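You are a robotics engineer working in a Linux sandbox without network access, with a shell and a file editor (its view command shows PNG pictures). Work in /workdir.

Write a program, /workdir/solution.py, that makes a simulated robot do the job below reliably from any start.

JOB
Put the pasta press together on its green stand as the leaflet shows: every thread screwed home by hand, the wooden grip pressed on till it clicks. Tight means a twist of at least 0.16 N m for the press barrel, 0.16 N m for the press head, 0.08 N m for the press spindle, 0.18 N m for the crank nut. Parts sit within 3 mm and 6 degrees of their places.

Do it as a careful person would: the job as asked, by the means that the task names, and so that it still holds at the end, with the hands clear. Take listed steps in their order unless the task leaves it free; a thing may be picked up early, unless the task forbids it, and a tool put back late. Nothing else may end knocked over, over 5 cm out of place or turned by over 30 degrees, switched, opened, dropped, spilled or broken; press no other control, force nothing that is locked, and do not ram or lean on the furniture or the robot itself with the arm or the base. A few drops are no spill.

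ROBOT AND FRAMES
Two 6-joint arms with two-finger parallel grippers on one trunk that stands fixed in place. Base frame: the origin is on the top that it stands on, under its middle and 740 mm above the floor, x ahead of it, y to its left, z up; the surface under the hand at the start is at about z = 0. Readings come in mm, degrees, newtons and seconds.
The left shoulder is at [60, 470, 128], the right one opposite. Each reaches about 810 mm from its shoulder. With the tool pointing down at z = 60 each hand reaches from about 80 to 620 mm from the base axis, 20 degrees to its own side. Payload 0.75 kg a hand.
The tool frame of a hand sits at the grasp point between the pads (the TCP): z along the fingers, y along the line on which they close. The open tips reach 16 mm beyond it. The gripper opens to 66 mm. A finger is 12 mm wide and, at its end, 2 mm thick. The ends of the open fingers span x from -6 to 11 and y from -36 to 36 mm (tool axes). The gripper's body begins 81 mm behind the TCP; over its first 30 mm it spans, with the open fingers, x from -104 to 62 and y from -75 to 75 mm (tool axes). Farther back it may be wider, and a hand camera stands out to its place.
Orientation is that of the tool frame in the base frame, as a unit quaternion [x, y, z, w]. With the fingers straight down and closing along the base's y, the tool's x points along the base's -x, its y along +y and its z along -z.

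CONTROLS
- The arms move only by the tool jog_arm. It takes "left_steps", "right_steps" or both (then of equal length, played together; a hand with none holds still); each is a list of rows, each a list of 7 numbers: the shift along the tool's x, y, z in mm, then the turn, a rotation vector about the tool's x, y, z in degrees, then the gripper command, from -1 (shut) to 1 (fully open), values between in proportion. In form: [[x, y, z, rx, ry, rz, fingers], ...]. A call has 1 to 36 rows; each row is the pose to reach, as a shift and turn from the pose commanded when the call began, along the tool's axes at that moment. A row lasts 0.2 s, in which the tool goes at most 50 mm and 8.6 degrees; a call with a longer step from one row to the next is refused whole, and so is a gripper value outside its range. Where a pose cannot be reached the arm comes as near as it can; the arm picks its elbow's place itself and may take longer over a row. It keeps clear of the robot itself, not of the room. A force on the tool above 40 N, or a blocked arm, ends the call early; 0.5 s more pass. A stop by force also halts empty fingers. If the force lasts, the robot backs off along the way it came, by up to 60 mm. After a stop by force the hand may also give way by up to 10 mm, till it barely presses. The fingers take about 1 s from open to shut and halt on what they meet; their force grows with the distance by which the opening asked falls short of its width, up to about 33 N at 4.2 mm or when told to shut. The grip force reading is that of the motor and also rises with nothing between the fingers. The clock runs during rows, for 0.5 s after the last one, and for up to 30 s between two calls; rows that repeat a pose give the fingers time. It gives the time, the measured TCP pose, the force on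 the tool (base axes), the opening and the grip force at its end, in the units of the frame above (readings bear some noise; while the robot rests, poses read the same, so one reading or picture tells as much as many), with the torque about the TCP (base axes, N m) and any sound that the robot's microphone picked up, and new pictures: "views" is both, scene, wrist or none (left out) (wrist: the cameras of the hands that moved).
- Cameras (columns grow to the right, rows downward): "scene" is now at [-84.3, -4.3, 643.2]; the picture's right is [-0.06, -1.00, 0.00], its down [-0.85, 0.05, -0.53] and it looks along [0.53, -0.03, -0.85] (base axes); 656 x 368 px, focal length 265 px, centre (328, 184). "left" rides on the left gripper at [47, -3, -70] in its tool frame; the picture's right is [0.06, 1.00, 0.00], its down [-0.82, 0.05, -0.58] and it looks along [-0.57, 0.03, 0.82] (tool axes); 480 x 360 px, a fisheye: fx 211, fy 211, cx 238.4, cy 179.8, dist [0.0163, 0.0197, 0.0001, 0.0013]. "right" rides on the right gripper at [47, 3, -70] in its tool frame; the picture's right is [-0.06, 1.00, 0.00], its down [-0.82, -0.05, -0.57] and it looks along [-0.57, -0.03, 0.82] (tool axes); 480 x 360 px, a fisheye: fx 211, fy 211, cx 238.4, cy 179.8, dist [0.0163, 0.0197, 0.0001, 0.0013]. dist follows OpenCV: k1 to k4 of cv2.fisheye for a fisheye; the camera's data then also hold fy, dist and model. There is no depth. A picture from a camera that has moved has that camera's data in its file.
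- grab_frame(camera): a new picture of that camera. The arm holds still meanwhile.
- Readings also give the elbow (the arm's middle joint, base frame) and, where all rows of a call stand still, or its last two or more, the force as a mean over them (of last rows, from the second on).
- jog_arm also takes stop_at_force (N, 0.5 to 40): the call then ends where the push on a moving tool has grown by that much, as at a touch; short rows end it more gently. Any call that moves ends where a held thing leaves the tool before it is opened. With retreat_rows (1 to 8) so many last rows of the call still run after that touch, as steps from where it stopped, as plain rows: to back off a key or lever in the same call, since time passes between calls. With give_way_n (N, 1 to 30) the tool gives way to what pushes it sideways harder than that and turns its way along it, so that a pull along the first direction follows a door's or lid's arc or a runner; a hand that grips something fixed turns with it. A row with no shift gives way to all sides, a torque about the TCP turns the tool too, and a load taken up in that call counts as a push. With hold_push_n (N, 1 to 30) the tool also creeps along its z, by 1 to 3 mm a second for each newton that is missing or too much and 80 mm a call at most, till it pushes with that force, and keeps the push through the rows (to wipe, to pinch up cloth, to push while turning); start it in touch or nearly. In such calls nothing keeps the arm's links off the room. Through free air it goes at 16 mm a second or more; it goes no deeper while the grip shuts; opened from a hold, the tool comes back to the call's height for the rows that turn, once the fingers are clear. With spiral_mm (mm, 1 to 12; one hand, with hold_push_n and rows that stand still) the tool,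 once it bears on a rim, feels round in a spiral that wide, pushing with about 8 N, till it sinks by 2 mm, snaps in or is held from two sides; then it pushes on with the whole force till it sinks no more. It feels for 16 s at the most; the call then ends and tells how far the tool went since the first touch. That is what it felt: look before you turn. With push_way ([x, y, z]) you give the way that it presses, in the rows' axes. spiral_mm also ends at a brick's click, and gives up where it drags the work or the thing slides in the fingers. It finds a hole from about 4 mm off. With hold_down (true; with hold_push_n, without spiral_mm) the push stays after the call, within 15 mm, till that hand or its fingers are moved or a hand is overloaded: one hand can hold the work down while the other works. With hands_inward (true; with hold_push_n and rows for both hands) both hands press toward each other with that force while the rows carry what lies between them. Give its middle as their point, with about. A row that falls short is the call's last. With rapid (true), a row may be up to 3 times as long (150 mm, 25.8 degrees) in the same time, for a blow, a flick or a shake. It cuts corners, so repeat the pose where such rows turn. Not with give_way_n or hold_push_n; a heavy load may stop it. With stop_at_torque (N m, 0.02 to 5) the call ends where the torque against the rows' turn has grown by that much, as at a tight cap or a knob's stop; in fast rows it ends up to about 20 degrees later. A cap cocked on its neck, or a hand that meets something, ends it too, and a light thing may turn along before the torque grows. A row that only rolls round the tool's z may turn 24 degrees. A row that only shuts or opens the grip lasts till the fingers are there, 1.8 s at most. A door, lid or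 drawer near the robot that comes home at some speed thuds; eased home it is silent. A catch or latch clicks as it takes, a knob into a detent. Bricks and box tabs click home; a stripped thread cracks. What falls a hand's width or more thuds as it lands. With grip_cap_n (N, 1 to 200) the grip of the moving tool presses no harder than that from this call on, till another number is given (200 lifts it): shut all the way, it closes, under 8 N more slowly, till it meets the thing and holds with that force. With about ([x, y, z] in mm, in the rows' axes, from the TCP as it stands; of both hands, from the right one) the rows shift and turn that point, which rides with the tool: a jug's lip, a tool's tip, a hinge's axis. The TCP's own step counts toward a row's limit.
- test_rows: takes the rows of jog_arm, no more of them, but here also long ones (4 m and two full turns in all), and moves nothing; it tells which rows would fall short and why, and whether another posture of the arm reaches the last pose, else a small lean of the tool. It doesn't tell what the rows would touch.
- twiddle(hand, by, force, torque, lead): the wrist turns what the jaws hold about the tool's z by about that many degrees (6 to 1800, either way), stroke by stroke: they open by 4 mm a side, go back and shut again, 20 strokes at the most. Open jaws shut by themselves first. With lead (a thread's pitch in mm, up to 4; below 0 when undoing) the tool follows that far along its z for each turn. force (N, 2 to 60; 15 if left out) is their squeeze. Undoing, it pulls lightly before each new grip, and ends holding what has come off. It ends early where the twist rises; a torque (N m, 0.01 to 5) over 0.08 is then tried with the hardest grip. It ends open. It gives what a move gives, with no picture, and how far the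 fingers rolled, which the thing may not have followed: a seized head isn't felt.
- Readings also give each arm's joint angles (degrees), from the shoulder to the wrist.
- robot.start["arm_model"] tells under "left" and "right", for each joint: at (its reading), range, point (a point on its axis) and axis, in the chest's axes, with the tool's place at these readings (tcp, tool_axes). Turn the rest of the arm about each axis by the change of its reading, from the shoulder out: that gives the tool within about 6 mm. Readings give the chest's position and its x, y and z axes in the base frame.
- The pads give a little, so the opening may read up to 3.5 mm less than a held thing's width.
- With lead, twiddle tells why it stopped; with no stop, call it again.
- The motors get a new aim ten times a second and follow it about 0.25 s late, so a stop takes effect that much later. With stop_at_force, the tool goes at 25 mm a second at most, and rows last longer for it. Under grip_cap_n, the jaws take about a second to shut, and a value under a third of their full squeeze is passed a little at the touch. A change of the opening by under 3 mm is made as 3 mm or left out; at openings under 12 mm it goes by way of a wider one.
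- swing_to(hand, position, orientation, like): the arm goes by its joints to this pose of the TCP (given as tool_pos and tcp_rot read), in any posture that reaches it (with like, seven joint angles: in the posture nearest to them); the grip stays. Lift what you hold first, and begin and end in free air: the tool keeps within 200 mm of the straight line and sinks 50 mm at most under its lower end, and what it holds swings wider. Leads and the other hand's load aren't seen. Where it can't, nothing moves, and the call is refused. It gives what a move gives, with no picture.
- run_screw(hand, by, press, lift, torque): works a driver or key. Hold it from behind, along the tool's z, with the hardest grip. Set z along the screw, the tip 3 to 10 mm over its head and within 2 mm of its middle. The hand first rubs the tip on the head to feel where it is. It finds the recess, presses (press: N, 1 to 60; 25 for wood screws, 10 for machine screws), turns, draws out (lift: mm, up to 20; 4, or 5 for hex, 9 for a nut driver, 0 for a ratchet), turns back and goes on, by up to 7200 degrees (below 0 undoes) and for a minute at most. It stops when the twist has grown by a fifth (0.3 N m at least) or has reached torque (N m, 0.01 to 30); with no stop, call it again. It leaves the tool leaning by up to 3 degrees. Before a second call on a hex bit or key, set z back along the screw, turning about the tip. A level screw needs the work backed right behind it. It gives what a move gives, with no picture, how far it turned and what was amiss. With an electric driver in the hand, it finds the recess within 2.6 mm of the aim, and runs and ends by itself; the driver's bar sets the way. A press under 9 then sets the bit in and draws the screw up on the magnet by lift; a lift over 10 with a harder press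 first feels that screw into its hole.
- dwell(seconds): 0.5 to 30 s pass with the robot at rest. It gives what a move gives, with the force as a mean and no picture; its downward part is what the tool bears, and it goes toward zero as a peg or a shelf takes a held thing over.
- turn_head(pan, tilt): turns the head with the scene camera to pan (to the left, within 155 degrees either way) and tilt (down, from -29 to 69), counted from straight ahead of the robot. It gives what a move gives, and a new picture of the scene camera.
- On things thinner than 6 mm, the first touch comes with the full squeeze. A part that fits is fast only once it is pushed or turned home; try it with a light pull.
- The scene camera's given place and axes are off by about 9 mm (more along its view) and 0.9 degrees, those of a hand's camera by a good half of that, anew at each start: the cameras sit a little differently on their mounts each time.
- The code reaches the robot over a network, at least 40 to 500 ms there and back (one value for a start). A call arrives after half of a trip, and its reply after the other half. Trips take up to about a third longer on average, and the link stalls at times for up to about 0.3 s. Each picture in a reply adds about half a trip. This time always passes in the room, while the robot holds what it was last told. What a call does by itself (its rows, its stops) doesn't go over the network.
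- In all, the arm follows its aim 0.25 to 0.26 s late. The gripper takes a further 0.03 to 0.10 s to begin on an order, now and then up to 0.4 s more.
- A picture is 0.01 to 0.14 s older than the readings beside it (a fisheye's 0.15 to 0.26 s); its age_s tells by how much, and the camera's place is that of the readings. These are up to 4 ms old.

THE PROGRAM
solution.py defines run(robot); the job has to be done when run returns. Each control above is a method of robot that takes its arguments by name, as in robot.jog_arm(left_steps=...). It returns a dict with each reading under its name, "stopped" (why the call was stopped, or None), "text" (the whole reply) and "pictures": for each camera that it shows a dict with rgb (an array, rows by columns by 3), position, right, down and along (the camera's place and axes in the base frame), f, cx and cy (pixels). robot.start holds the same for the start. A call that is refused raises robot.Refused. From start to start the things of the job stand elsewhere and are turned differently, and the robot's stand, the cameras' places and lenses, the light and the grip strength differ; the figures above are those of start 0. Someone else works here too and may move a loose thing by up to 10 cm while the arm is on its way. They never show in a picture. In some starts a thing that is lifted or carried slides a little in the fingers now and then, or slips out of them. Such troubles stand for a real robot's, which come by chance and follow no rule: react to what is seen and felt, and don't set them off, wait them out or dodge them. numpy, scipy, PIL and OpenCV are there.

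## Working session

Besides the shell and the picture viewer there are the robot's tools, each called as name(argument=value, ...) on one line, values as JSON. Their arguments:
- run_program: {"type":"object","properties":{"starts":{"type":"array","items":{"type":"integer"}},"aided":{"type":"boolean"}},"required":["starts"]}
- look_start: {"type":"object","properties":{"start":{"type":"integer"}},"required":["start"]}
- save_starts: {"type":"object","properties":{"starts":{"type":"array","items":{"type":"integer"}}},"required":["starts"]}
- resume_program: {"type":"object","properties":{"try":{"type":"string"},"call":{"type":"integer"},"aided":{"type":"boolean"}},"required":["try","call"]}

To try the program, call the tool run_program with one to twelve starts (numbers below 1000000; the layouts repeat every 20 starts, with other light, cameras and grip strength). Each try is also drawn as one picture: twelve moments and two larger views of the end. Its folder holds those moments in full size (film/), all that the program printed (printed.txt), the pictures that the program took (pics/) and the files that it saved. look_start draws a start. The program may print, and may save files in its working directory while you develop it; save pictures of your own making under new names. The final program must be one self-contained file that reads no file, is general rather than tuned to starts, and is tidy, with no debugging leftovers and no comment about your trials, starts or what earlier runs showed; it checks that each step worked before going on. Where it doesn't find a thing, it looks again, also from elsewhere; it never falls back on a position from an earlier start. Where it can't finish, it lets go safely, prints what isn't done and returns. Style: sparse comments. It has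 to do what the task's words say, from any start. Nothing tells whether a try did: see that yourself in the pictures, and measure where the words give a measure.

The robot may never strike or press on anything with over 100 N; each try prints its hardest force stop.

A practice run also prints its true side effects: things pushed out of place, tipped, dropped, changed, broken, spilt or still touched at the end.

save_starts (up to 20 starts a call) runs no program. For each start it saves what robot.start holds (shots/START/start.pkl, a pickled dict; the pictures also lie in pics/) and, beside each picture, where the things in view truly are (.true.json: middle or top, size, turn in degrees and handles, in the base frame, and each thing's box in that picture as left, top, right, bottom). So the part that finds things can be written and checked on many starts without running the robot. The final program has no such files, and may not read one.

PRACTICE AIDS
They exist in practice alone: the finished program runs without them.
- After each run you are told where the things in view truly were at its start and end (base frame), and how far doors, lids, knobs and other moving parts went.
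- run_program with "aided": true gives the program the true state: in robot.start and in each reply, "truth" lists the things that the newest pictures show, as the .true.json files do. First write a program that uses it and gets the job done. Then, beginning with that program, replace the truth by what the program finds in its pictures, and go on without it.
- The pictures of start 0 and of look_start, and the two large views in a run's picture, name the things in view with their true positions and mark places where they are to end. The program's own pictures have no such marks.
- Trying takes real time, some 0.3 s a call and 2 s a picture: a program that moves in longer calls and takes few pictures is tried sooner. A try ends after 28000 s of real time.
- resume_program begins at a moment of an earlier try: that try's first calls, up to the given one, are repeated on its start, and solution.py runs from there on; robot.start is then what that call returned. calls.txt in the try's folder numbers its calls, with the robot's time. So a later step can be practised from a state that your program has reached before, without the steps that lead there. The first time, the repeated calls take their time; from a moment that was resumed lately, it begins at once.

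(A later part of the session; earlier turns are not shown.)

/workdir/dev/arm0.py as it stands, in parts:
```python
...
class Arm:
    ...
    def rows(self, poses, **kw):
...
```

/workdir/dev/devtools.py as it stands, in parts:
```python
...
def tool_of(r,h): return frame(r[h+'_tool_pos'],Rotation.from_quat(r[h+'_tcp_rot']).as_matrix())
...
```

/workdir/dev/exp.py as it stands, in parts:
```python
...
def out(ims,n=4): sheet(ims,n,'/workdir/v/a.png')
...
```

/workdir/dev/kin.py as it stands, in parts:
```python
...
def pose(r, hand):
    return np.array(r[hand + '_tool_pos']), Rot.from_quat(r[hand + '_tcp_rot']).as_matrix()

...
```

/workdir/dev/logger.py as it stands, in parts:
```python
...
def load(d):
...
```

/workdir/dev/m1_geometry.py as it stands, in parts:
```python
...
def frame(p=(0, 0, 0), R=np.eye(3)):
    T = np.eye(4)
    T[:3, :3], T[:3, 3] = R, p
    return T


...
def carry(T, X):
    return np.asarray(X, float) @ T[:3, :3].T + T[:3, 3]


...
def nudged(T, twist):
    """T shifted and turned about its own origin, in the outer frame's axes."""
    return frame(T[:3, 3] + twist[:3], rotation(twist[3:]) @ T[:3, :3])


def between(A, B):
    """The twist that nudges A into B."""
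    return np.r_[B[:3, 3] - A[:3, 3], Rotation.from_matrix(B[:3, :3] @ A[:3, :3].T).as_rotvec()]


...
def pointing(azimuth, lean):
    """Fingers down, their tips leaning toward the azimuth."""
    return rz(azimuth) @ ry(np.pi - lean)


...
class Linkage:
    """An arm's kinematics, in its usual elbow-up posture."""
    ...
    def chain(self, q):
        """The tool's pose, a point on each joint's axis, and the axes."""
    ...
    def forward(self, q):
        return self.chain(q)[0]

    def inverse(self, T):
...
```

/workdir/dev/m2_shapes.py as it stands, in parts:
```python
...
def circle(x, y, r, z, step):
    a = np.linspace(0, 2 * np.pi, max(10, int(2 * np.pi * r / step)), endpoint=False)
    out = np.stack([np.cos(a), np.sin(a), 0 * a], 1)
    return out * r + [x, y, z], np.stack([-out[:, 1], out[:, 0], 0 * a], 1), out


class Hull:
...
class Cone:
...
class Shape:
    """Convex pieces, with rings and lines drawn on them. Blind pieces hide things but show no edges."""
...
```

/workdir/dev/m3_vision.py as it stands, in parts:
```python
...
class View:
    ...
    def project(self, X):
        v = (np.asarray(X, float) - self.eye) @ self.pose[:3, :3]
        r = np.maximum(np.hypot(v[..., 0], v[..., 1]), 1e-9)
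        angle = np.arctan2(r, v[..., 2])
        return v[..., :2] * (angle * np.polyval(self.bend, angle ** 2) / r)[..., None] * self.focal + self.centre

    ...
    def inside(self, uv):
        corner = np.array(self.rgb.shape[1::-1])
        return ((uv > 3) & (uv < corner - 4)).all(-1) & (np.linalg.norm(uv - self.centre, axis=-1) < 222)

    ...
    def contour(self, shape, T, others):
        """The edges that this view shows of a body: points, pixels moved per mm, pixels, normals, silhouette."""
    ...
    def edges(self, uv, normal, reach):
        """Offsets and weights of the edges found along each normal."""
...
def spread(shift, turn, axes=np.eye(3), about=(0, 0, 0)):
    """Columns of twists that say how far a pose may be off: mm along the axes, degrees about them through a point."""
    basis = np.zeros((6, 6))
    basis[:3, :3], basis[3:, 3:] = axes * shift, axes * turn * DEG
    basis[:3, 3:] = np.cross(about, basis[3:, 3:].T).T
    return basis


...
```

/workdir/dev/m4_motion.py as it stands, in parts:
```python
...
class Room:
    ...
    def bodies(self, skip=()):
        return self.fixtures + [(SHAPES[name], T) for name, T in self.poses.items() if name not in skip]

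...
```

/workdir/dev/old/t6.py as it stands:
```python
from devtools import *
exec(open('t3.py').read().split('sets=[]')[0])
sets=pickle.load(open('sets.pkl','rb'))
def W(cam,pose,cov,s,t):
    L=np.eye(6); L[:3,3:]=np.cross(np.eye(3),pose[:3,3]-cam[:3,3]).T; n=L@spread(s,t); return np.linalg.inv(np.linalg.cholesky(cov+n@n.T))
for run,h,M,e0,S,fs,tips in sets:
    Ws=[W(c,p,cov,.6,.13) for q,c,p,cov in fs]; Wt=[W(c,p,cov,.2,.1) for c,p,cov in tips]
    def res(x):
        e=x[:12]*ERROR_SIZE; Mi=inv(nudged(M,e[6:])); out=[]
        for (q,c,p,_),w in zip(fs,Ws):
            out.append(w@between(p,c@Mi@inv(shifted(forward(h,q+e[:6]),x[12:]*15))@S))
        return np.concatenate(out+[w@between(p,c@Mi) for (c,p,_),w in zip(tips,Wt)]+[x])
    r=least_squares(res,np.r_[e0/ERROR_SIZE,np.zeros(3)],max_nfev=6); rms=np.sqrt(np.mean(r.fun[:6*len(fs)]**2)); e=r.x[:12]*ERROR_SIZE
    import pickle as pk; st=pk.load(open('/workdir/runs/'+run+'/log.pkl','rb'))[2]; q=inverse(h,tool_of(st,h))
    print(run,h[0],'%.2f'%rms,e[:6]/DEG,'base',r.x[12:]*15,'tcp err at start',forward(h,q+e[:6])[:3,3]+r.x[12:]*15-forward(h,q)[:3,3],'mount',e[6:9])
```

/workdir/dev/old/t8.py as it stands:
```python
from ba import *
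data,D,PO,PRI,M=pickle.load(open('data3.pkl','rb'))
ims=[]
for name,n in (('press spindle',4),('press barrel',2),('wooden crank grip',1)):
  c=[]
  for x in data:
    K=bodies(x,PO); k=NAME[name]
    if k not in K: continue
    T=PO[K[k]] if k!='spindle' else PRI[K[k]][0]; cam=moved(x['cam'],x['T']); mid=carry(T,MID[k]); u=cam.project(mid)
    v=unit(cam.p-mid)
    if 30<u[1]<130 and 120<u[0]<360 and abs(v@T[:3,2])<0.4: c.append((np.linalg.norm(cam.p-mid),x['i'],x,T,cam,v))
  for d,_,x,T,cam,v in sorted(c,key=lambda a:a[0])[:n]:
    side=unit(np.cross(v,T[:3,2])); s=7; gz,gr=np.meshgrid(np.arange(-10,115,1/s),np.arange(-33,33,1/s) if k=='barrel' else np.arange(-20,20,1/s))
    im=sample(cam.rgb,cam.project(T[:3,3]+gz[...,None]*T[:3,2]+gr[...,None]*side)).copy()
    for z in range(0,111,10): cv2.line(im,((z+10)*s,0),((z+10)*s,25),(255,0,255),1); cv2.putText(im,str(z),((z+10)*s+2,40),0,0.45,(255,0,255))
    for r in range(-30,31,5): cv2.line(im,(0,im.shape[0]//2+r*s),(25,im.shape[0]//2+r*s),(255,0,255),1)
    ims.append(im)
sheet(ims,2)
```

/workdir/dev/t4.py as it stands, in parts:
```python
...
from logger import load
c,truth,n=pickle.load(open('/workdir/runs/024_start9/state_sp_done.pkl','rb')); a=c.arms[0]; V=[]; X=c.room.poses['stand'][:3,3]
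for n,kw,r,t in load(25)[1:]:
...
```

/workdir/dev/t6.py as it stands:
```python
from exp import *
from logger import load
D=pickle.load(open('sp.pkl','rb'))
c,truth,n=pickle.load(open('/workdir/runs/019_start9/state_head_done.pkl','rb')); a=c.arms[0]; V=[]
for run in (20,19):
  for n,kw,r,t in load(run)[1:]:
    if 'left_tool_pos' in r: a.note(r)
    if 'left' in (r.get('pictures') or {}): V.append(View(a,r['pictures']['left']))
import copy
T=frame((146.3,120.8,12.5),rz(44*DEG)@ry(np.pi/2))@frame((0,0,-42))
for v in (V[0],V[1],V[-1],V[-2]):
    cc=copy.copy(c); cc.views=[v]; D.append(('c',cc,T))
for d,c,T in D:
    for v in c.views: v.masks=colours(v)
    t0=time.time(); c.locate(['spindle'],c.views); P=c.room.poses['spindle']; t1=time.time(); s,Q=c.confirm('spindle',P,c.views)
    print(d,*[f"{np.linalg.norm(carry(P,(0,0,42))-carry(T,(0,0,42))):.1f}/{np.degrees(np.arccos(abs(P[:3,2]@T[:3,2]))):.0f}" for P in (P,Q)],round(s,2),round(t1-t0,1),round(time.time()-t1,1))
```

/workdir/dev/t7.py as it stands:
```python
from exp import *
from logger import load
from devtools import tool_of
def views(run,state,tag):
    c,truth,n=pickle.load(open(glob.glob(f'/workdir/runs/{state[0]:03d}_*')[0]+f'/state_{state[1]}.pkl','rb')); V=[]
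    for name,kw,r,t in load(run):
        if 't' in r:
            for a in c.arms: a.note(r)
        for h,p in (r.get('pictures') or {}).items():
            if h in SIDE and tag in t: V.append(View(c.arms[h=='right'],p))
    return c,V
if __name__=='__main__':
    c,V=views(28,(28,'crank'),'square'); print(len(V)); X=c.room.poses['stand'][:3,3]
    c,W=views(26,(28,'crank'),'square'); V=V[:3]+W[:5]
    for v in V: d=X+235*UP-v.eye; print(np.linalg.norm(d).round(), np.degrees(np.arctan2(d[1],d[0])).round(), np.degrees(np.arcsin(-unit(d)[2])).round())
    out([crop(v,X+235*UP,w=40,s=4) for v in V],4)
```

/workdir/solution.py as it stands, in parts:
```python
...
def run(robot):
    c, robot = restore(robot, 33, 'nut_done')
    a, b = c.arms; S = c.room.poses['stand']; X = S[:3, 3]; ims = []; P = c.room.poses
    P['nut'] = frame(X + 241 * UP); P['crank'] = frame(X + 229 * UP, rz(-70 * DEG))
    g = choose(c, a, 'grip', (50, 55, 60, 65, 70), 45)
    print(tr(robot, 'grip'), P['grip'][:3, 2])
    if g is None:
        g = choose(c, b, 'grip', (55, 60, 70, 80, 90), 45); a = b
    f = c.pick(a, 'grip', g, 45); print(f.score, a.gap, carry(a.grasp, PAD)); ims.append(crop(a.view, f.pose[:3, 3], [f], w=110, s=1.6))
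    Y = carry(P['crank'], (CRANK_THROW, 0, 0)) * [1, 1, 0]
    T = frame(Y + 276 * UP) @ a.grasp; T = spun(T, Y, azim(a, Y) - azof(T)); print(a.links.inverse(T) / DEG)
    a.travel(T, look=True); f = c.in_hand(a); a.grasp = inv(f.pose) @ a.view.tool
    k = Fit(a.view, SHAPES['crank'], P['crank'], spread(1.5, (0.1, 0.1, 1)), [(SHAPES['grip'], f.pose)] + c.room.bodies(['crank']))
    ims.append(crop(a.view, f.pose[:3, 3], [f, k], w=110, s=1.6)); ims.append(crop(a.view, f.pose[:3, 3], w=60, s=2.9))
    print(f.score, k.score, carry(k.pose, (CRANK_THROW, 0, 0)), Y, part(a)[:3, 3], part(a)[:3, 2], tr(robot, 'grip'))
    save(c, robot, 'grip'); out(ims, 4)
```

```bash
cd /workdir/dev && cat > t9.py <<'EOF'
from exp import *
from logger import load
from devtools import tool_of
np.set_printoptions(precision=2)
def data(d):
    L=load(d); rows=[]; cmd={h:tool_of(L[0][2],h) for h in SIDE}; way={h:np.zeros(6) for h in SIDE}; ok={h:True for h in SIDE}
    for n,kw,r,t in L[1:]:
        if n!='jog_arm' or 't' not in r: continue
        for h in SIDE:
            if h+'_steps' not in kw: continue
            K=Linkage(h); q=K.inverse(cmd[h]); S=cmd[h]; ext=q.copy()
            Q=[q]+[K.inverse(S@nudged(np.eye(4),np.array(s[:6])*[1,1,1,DEG,DEG,DEG])) for s in kw[h+'_steps']]
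            cmd[h]=S@nudged(np.eye(4),np.array(kw[h+'_steps'][-1][:6])*[1,1,1,DEG,DEG,DEG])
            if r.get('stopped'): ok[h]=False
            if not ok[h]: continue
            Q=np.array(Q); m=K.inverse(tool_of(r,h))
            w=np.zeros(6)
            for j in range(6):
                far=np.nonzero(np.abs(Q[:,j]-Q[-1,j])>3*DEG)[0]
                if len(far):
                    s=np.sign(Q[-1,j]-Q[far[-1],j]); 
                    if (s*(Q[far[-1]:,j]-Q[-1,j])).max()<0.1*DEG: w[j]=s
            T,at,ax=K.chain(m); com=[(at[1]+at[2])/2,(at[2]+at[4])/2,(at[4]*0.6+T[:3,3]*0.4)]
            tq=lambda j,ms: sum(k*np.cross(c-at[j],-UP)@ax[j] for k,c in zip(ms,com))/1000
            load_=np.array([0,tq(1,(1,1,1)),tq(2,(0,1,1)),tq(3,(0,0,1)),tq(4,(0,0,1)),0])
            rows.append(((m-Q[-1])/DEG,w,load_,h,np.linalg.norm((T[:3,3]-K.base)[:2])))
    return rows
for d in sorted(glob.glob('/workdir/runs/012_*'))+glob.glob('/workdir/runs/013_*'):
    R=data(d); E=np.array([r[0] for r in R]); W=np.array([r[1] for r in R]); Ld=np.array([r[2] for r in R]); s=''
    for j in range(6):
        k=W[:,j]!=0
        A=np.c_[W[k,j]*-1,Ld[k,j],-W[k,j]*np.abs(Ld[k,j])] if j in(1,2) else np.c_[W[k,j]*-1,Ld[k,j]] if j in (3,4) else W[k,j][:,None]*-1
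        x=np.linalg.lstsq(A,E[k,j],rcond=None)[0]; s+=f'|{x} {np.std(A@x-E[k,j]):.2f}'
    print(d[-7:],len(R),s)
print(Ld.mean(0),Ld.std(0))
EOF
python3 t9.py
```

```text
start20 23 |[-0.08] 0.43|[-0.08  0.62  0.64] 0.32|[-15.54  -0.33  34.22] 0.42|[ 0.17 -1.61] 0.33|[0.03 8.03] 0.42|[-0.08] 0.50
start22 23 |[-0.03] 0.44|[-0.14  0.54  0.88] 0.35|[-10.92   0.17  24.43] 0.39|[0.21 0.08] 0.46|[0.05 2.16] 0.33|[-0.09] 0.51
start24 23 |[-0.02] 0.46|[0.25 0.34 0.44] 0.28|[ 2.6   0.36 -5.04] 0.40|[ 0.21 -3.09] 0.52|[0.15 2.96] 0.36|[0.03] 0.49
start25 23 |[-0.11] 0.51|[-0.04  0.32  0.97] 0.34|[-1.55  0.81  4.35] 0.34|[  0.38 -10.69] 0.33|[ 0.19 -6.4 ] 0.28|[-0.02] 0.53
start26 23 |[-0.07] 0.50|[-0.18  0.64  0.9 ] 0.41|[-13.83   0.08  30.54] 0.41|[ 0.26 -2.42] 0.40|[0.02 3.46] 0.35|[-0.02] 0.58
start27 23 |[-0.01] 0.36|[-0.07  0.52  0.82] 0.24|[-8.36  0.09 18.84] 0.29|[ 0.39 -4.19] 0.40|[0.11 2.57] 0.27|[0.13] 0.53
start29 23 |[-0.15] 0.53|[-0.07  0.22  0.88] 0.20|[0.15 0.6  0.38] 0.29|[ 0.24 -5.52] 0.38|[ 0.19 -1.65] 0.27|[-0.14] 0.56
start30 23 |[-0.1] 0.54|[0.19 0.31 0.55] 0.37|[-0.74  0.73  2.24] 0.32|[ 0.33 -7.06] 0.55|[ 0.17 -3.05] 0.24|[-0.04] 0.59
start35 23 |[-0.15] 0.64|[-0.04  0.29  0.78] 0.28|[-1.86  0.43  4.64] 0.25|[0.22 1.39] 0.62|[0.19 1.19] 0.19|[-0.05] 0.77
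start37 23 |[-0.03] 0.41|[0.04 0.46 0.84] 0.24|[-2.8  0.3  7. ] 0.38|[ 0.31 -6.13] 0.45|[ 0.3  -4.05] 0.24|[-0.05] 0.44
_start9 43 |[-0.06] 0.45|[-0.16  0.43  1.05] 0.23|[ 0.39  0.31 -0.12] 0.28|[ 0.37 -7.76] 0.34|[0.21 2.41] 0.19|[0.01] 0.51
[ 0.    0.69  0.45 -0.    0.02  0.  ] [0.   0.21 0.02 0.01 0.01 0.  ]
```

```bash
cd /workdir/dev && cat > t9.py <<'EOF'
from exp import *
from logger import load
from devtools import tool_of
np.set_printoptions(precision=2)
def data(L,h):
    rows=[]; cmd=tool_of(L[0][2],h); K=Linkage(h)
    for n,kw,r,t in L[1:]:
        if n!='jog_arm' or 't' not in r or h+'_steps' not in kw: continue
        S=cmd; P=[S]+[S@nudged(np.eye(4),np.array(s[:6])*[1,1,1,DEG,DEG,DEG]) for s in kw[h+'_steps']]; cmd=P[-1]
        if r.get('stopped'): break
        Q=np.array([K.inverse(T) for T in P]); m=K.inverse(tool_of(r,h)); w=np.zeros(6)
        for j in range(6):
            far=np.nonzero(np.abs(Q[:,j]-Q[-1,j])>3*DEG)[0]
            if len(far):
                s=np.sign(Q[-1,j]-Q[far[-1],j])
                if (s*(Q[far[-1]:,j]-Q[-1,j])).max()<0.1*DEG: w[j]=s
        rows.append((cmd,m,w,np.linalg.norm((K.forward(m)[:3,3]-K.base)[:2])/450))
    return rows
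for d in sorted(glob.glob('/workdir/runs/012_*'))[:6]+glob.glob('/workdir/runs/013_*'):
  L=load(d)
  for h in SIDE:
    R=data(L,h); K=Linkage(h); T0=tool_of(L[0][2],h)
    def res(x):
        D=nudged(T0,x[:6]*[1,1,1,DEG,DEG,DEG])@inv(T0); out=[]
        for C,m,w,re in R:
            e=(m-K.inverse(D@C))/DEG+x[6:12]*w*[1,re,1,1,1,1]-[0,x[12]*re,x[13],0,0,0]; out+=list(e*(w!=0))
        return np.array(out+list(x[:6]*[.02,.02,.02,.1,.1,.1]))
    x=least_squares(res,np.zeros(14)).x; e=res(x)[:-6].reshape(-1,6)
    print(d[-2:],h[0],len(R),x[:6],x[6:12],x[12:],e.std(0),between(T0,frame(T0[:3,3],pointing(0,0)))[3:]/DEG)
EOF
python3 t9.py
```

```text
20 l 11 [-0.65  0.25  9.95 -1.01 -0.73  0.12] [0.12 0.51 0.34 0.1  0.1  0.03] [0.93 0.75] [0.1  0.14 0.23 0.21 0.16 0.13] [-0.69 -0.46  0.34]
20 r 12 [-0.68 -0.44  7.86  0.93 -0.71 -0.11] [0.22 0.62 0.42 0.19 0.25 0.16] [1.12 0.34] [0.11 0.2  0.34 0.15 0.22 0.13] [ 0.69 -0.57 -0.34]
22 l 11 [-0.6   0.91 11.13 -1.24 -0.77  0.04] [0.13 0.71 0.57 0.17 0.37 0.19] [0.99 0.6 ] [0.08 0.22 0.21 0.2  0.15 0.16] [-0.8  -0.57  0.34]
22 r 12 [-0.09 -0.52  6.27  0.72 -0.72 -0.11] [0.27 0.61 0.45 0.19 0.01 0.19] [1.  0.5] [0.15 0.15 0.18 0.16 0.16 0.17] [ 0.57 -0.57 -0.23]
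24 l 11 [-0.68  0.67  6.31 -0.85 -0.65  0.13] [0.26 0.74 0.53 0.22 0.2  0.27] [0.87 0.45] [0.09 0.13 0.13 0.12 0.14 0.13] [-0.8  -0.57  0.34]
24 r 12 [-0.85 -1.12  8.55  0.9  -0.59 -0.  ] [0.15 0.61 0.34 0.18 0.21 0.15] [0.87 0.59] [0.11 0.14 0.27 0.13 0.26 0.15] [ 0.69 -0.34 -0.23]
25 l 11 [-1.43  1.58  3.62 -0.41 -0.44  0.04] [0.23 0.7  0.37 0.22 0.19 0.28] [1.01 0.12] [0.1  0.13 0.15 0.14 0.18 0.19] [-0.57 -0.46  0.11]
25 r 12 [-1.03 -1.32  7.77  0.93 -0.64  0.  ] [0.13 0.69 0.49 0.22 0.15 0.15] [0.78 0.38] [0.07 0.18 0.25 0.08 0.14 0.14] [ 0.8  -0.69 -0.23]
26 l 11 [-1.49  0.64  4.82 -0.39 -0.65  0.09] [0.17 0.56 0.28 0.21 0.13 0.2 ] [1.1  0.21] [0.12 0.12 0.13 0.16 0.15 0.09] [-0.34 -0.69  0.11]
26 r 12 [-0.37 -0.66 10.63  1.19 -0.62 -0.09] [0.18 0.63 0.41 0.2  0.13 0.12] [0.84 0.73] [0.08 0.22 0.26 0.2  0.18 0.07] [ 0.92 -0.46 -0.34]
27 l 11 [-0.41  0.6   8.04 -0.95 -0.77  0.18] [0.21 0.68 0.57 0.26 0.16 0.27] [0.92 0.64] [0.08 0.11 0.09 0.2  0.15 0.18] [-0.8  -0.57  0.34]
27 r 12 [-0.33 -0.58  5.55  0.74 -0.46  0.04] [0.18 0.6  0.37 0.29 0.22 0.31] [0.89 0.25] [0.06 0.15 0.22 0.09 0.17 0.12] [ 0.69 -0.46 -0.23]
t9 l 30 [-0.66  1.12  5.58 -0.76 -0.61  0.09] [0.17 0.62 0.4  0.21 0.23 0.2 ] [0.96 0.42] [0.03 0.14 0.13 0.11 0.13 0.13] [-0.57 -0.57  0.34]
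t9 r 13 [-0.84 -0.76  8.6   0.93 -0.62  0.09] [0.13 0.63 0.42 0.3  0.24 0.16] [0.88 0.48] [0.1  0.2  0.24 0.07 0.22 0.2 ] [ 0.69 -0.57 -0.23]
```

```bash
cd /workdir/dev
cat > t10.py <<'EOF'
from t7 import *
c,V=views(28,(28,'crank'),''); c,U=views(33,(33,'nut_done'),''); c,W=views(31,(33,'nut_done'),'')
c0=pickle.load(open(glob.glob('/workdir/runs/024_*')[0]+'/state_sp_done.pkl','rb'))[0]
X=c.room.poses['stand'][:3,3]; ims=[]
def plane(v,P,z,s=7):
    x,y=np.meshgrid(np.arange(-20*s,100*s)/s,np.arange(-20*s,20*s)/s); uv=v.project(carry(P,np.dstack([x,y,z+0*x]))).astype(np.float32)
    im=cv2.remap(v.rgb,uv[...,0],uv[...,1],cv2.INTER_CUBIC)
    for a in range(-15,100,5):
        for b in range(-15,20,5): cv2.circle(im,((a+20)*s,(b+20)*s),1,(0,255,255) if a%10 or b%10 else (0,0,255),-1)
        if a%10==0: cv2.putText(im,str(a),((a+20)*s-8,12),0,.4,(0,0,255))
    return im
for v in V[2:4]:
    f=Fit(v,SHAPES['crank'],c0.room.poses['crank'],spread((2,2,.3),(0,0,2))); print(f.score,f.pose[:3,3],v.eye); ims.append(plane(v,f.pose,11))
P=frame(X+229*UP,rz(-69.7*DEG))
for v in (U[-1],U[-8]):
    f=Fit(v,SHAPES['crank'],P,spread((1,1,.3),(0,0,2))); print(f.score,f.pose[:3,3]-X,carry(inv(f.pose),v.eye)); ims.append(plane(v,f.pose,11)); 
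ims[-1]=plane(U[-1],f.pose,34)
out(ims,2)
EOF
python3 t10.py
```

```text
0.7439524860510678 [192.2 -88.5   0.5] [152.4 -71.9 145.5]
0.68460162846548 [191.5 -88.2   1.1] [152.3 -71.8 109.7]
0.814011058451184 [  0.8   0.6 229.1] [ -0.4  74.2 126.1]
0.6201796069827001 [  0.8   0.9 228.9] [-51.4  53.2  93.3]
```

View /workdir/v/a.png

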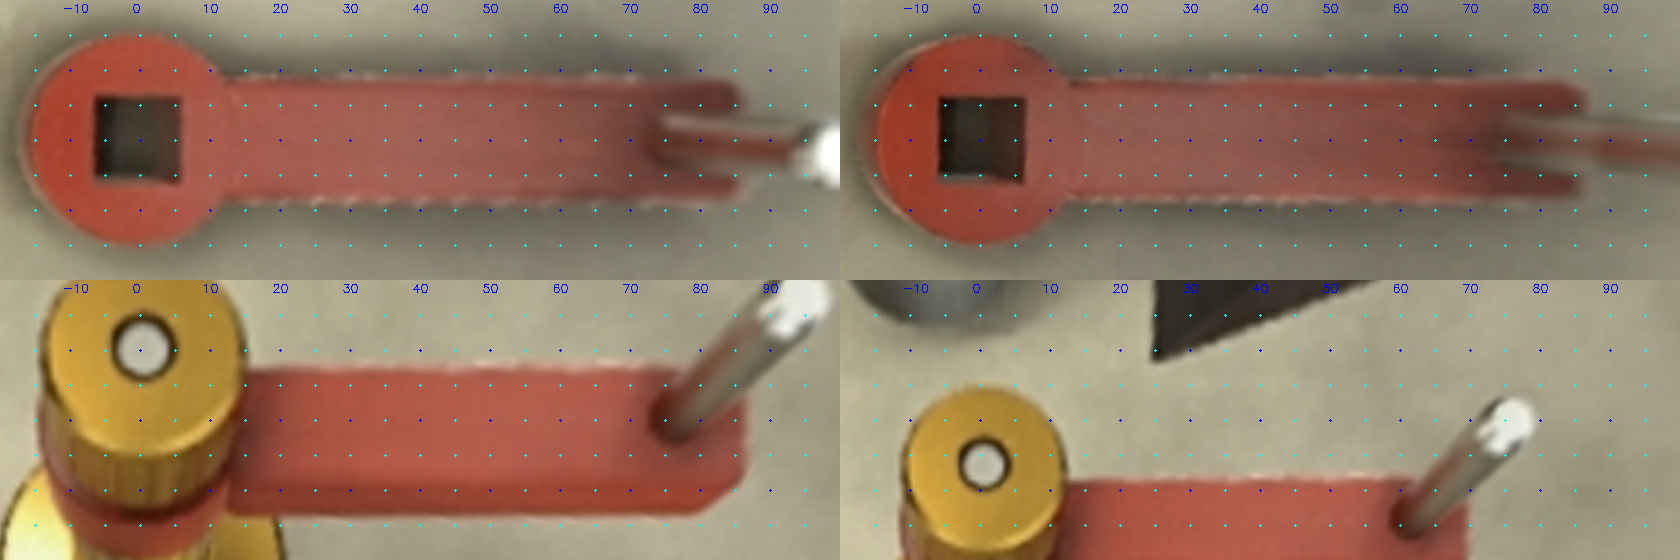

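```bash
cd /workdir/dev && cat > t10.py <<'EOF'
from t7 import *
c,V=views(28,(28,'crank'),''); c,U=views(33,(33,'nut_done'),'')
c0=pickle.load(open(glob.glob('/workdir/runs/024_*')[0]+'/state_sp_done.pkl','rb'))[0]
X=c.room.poses['stand'][:3,3]; P=frame(X+229*UP,rz(-69.7*DEG))
nut=[(SHAPES['nut'],frame(X+241*UP+[.7,.7,0]))]
cases=[(v,c0.room.poses['crank'],[]) for v in V[2:4]]+[(v,P,nut) for v in U[-6:-4]+U[-1:]]
for cell in pickle.load(open('sp.pkl','rb')):
    cell=cell[0] if isinstance(cell,tuple) else cell
    if 'crank' in cell.room.poses:
        T=cell.room.poses['crank']
        cases+=[(v,T,cell.room.bodies(['crank'])) for v in cell.views if np.linalg.norm(carry(T,(40,0,0))-v.eye)<250 and v.inside(v.project(carry(T,[(0,0,0),(85,0,30)]))).all()][:2]
print(len(cases))
def build(p):
    r,h,w0,w1,t,end,ch,px,pr,top,hole=p; sq=[(hole*x,hole*y,h) for x,y in ((1,1),(-1,1),(-1,-1),(1,-1))]
    return Shape([Cone(r,0,r,h),Hull([(x,s*y,z) for x,y in ((10,w0),(end-ch,w1),(end,w1-ch)) for s in(-1,1) for z in (0,t)]),Cone(pr,t,pr,top-1.5,x=px),Cone(pr,top-1.5,pr-.8,top,x=px)],lines=list(zip(sq,sq[1:]+sq[:1])))
def sharp(S,C):
    tot=0
    for v,T,o in C:
        f=Fit(v,S,T,spread((1,1,.3),(0.05,0.05,1)),o,reach=3); _,_,uv,n,_=v.contour(S,f.pose,f.others)
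        if len(uv)<10: continue
        off,w=v.edges(uv,n,3); tot+=(w*np.exp(-.5*(off/.6)**2)).sum(1).mean()*len(uv)**.5
    return tot
p=np.array([15,12,9.4,8,11,87.5,2.5,76,4,34,6.])
cases=[(v,Fit(v,build(p),T,spread((2,2,.3),(0,0,2)),o).pose,o) for v,T,o in cases]
best=sharp(build(p),cases); print(best,sharp(SHAPES['crank'],cases))
for d in (.5,.25):
  for i in range(len(p)):
    for s in (d,-d):
        while True:
            q=p.copy(); q[i]+=s; x=sharp(build(q),cases)
            if x<=best: break
            best,p=x,q
  print(best,p.tolist())
EOF
timeout 560 python3 t10.py
```

```text
Traceback (most recent call last):
  File "/workdir/dev/t10.py", line 9, in <module>
    if 'crank' in cell.room.poses:
                  ^^^^^^^^^
AttributeError: 'str' object has no attribute 'room'
```

```bash
cd /workdir/dev && sed -i "s/for cell in pickle.load(open('sp.pkl','rb')):/for cell in pickle.load(open('sp.pkl','rb')).values():/" t10.py && timeout 560 python3 t10.py
```

```text
Traceback (most recent call last):
  File "/workdir/dev/t10.py", line 7, in <module>
    for cell in pickle.load(open('sp.pkl','rb')).values():
                ^^^^^^^^^^^^^^^^^^^^^^^^^^^^^^^^^^^^^^^
AttributeError: 'list' object has no attribute 'values'
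```

```bash
cd /workdir/dev && grep -n "sp.pkl" t5.py t6.py | cut -c1-220; sed -i "s/for cell in pickle.load(open('sp.pkl','rb')).values():/for cell in pickle.load(open('sp.pkl','rb')):/; s/cell=cell\[0\] if isinstance(cell,tuple) else cell/cell=[x for x in cell if hasattr(x,'room')][0]/" t10.py && timeout 560 python3 t10.py
```

```text
t5.py:12:    pickle.dump(D,open('sp.pkl','wb'))
t5.py:13:if not os.path.exists('sp.pkl'): make()
t5.py:14:D=pickle.load(open('sp.pkl','rb'))
t6.py:3:D=pickle.load(open('sp.pkl','rb'))
6
36.85569536382833 36.25648890315137
41.817985136248936 [15.0, 12.0, 8.9, 9.0, 8.5, 88.5, 2.5, 76.5, 3.5, 34.0, 6.0]
43.75105226033822 [14.75, 12.0, 8.9, 9.0, 8.25, 89.25, 2.75, 76.5, 3.75, 34.0, 6.25]
```

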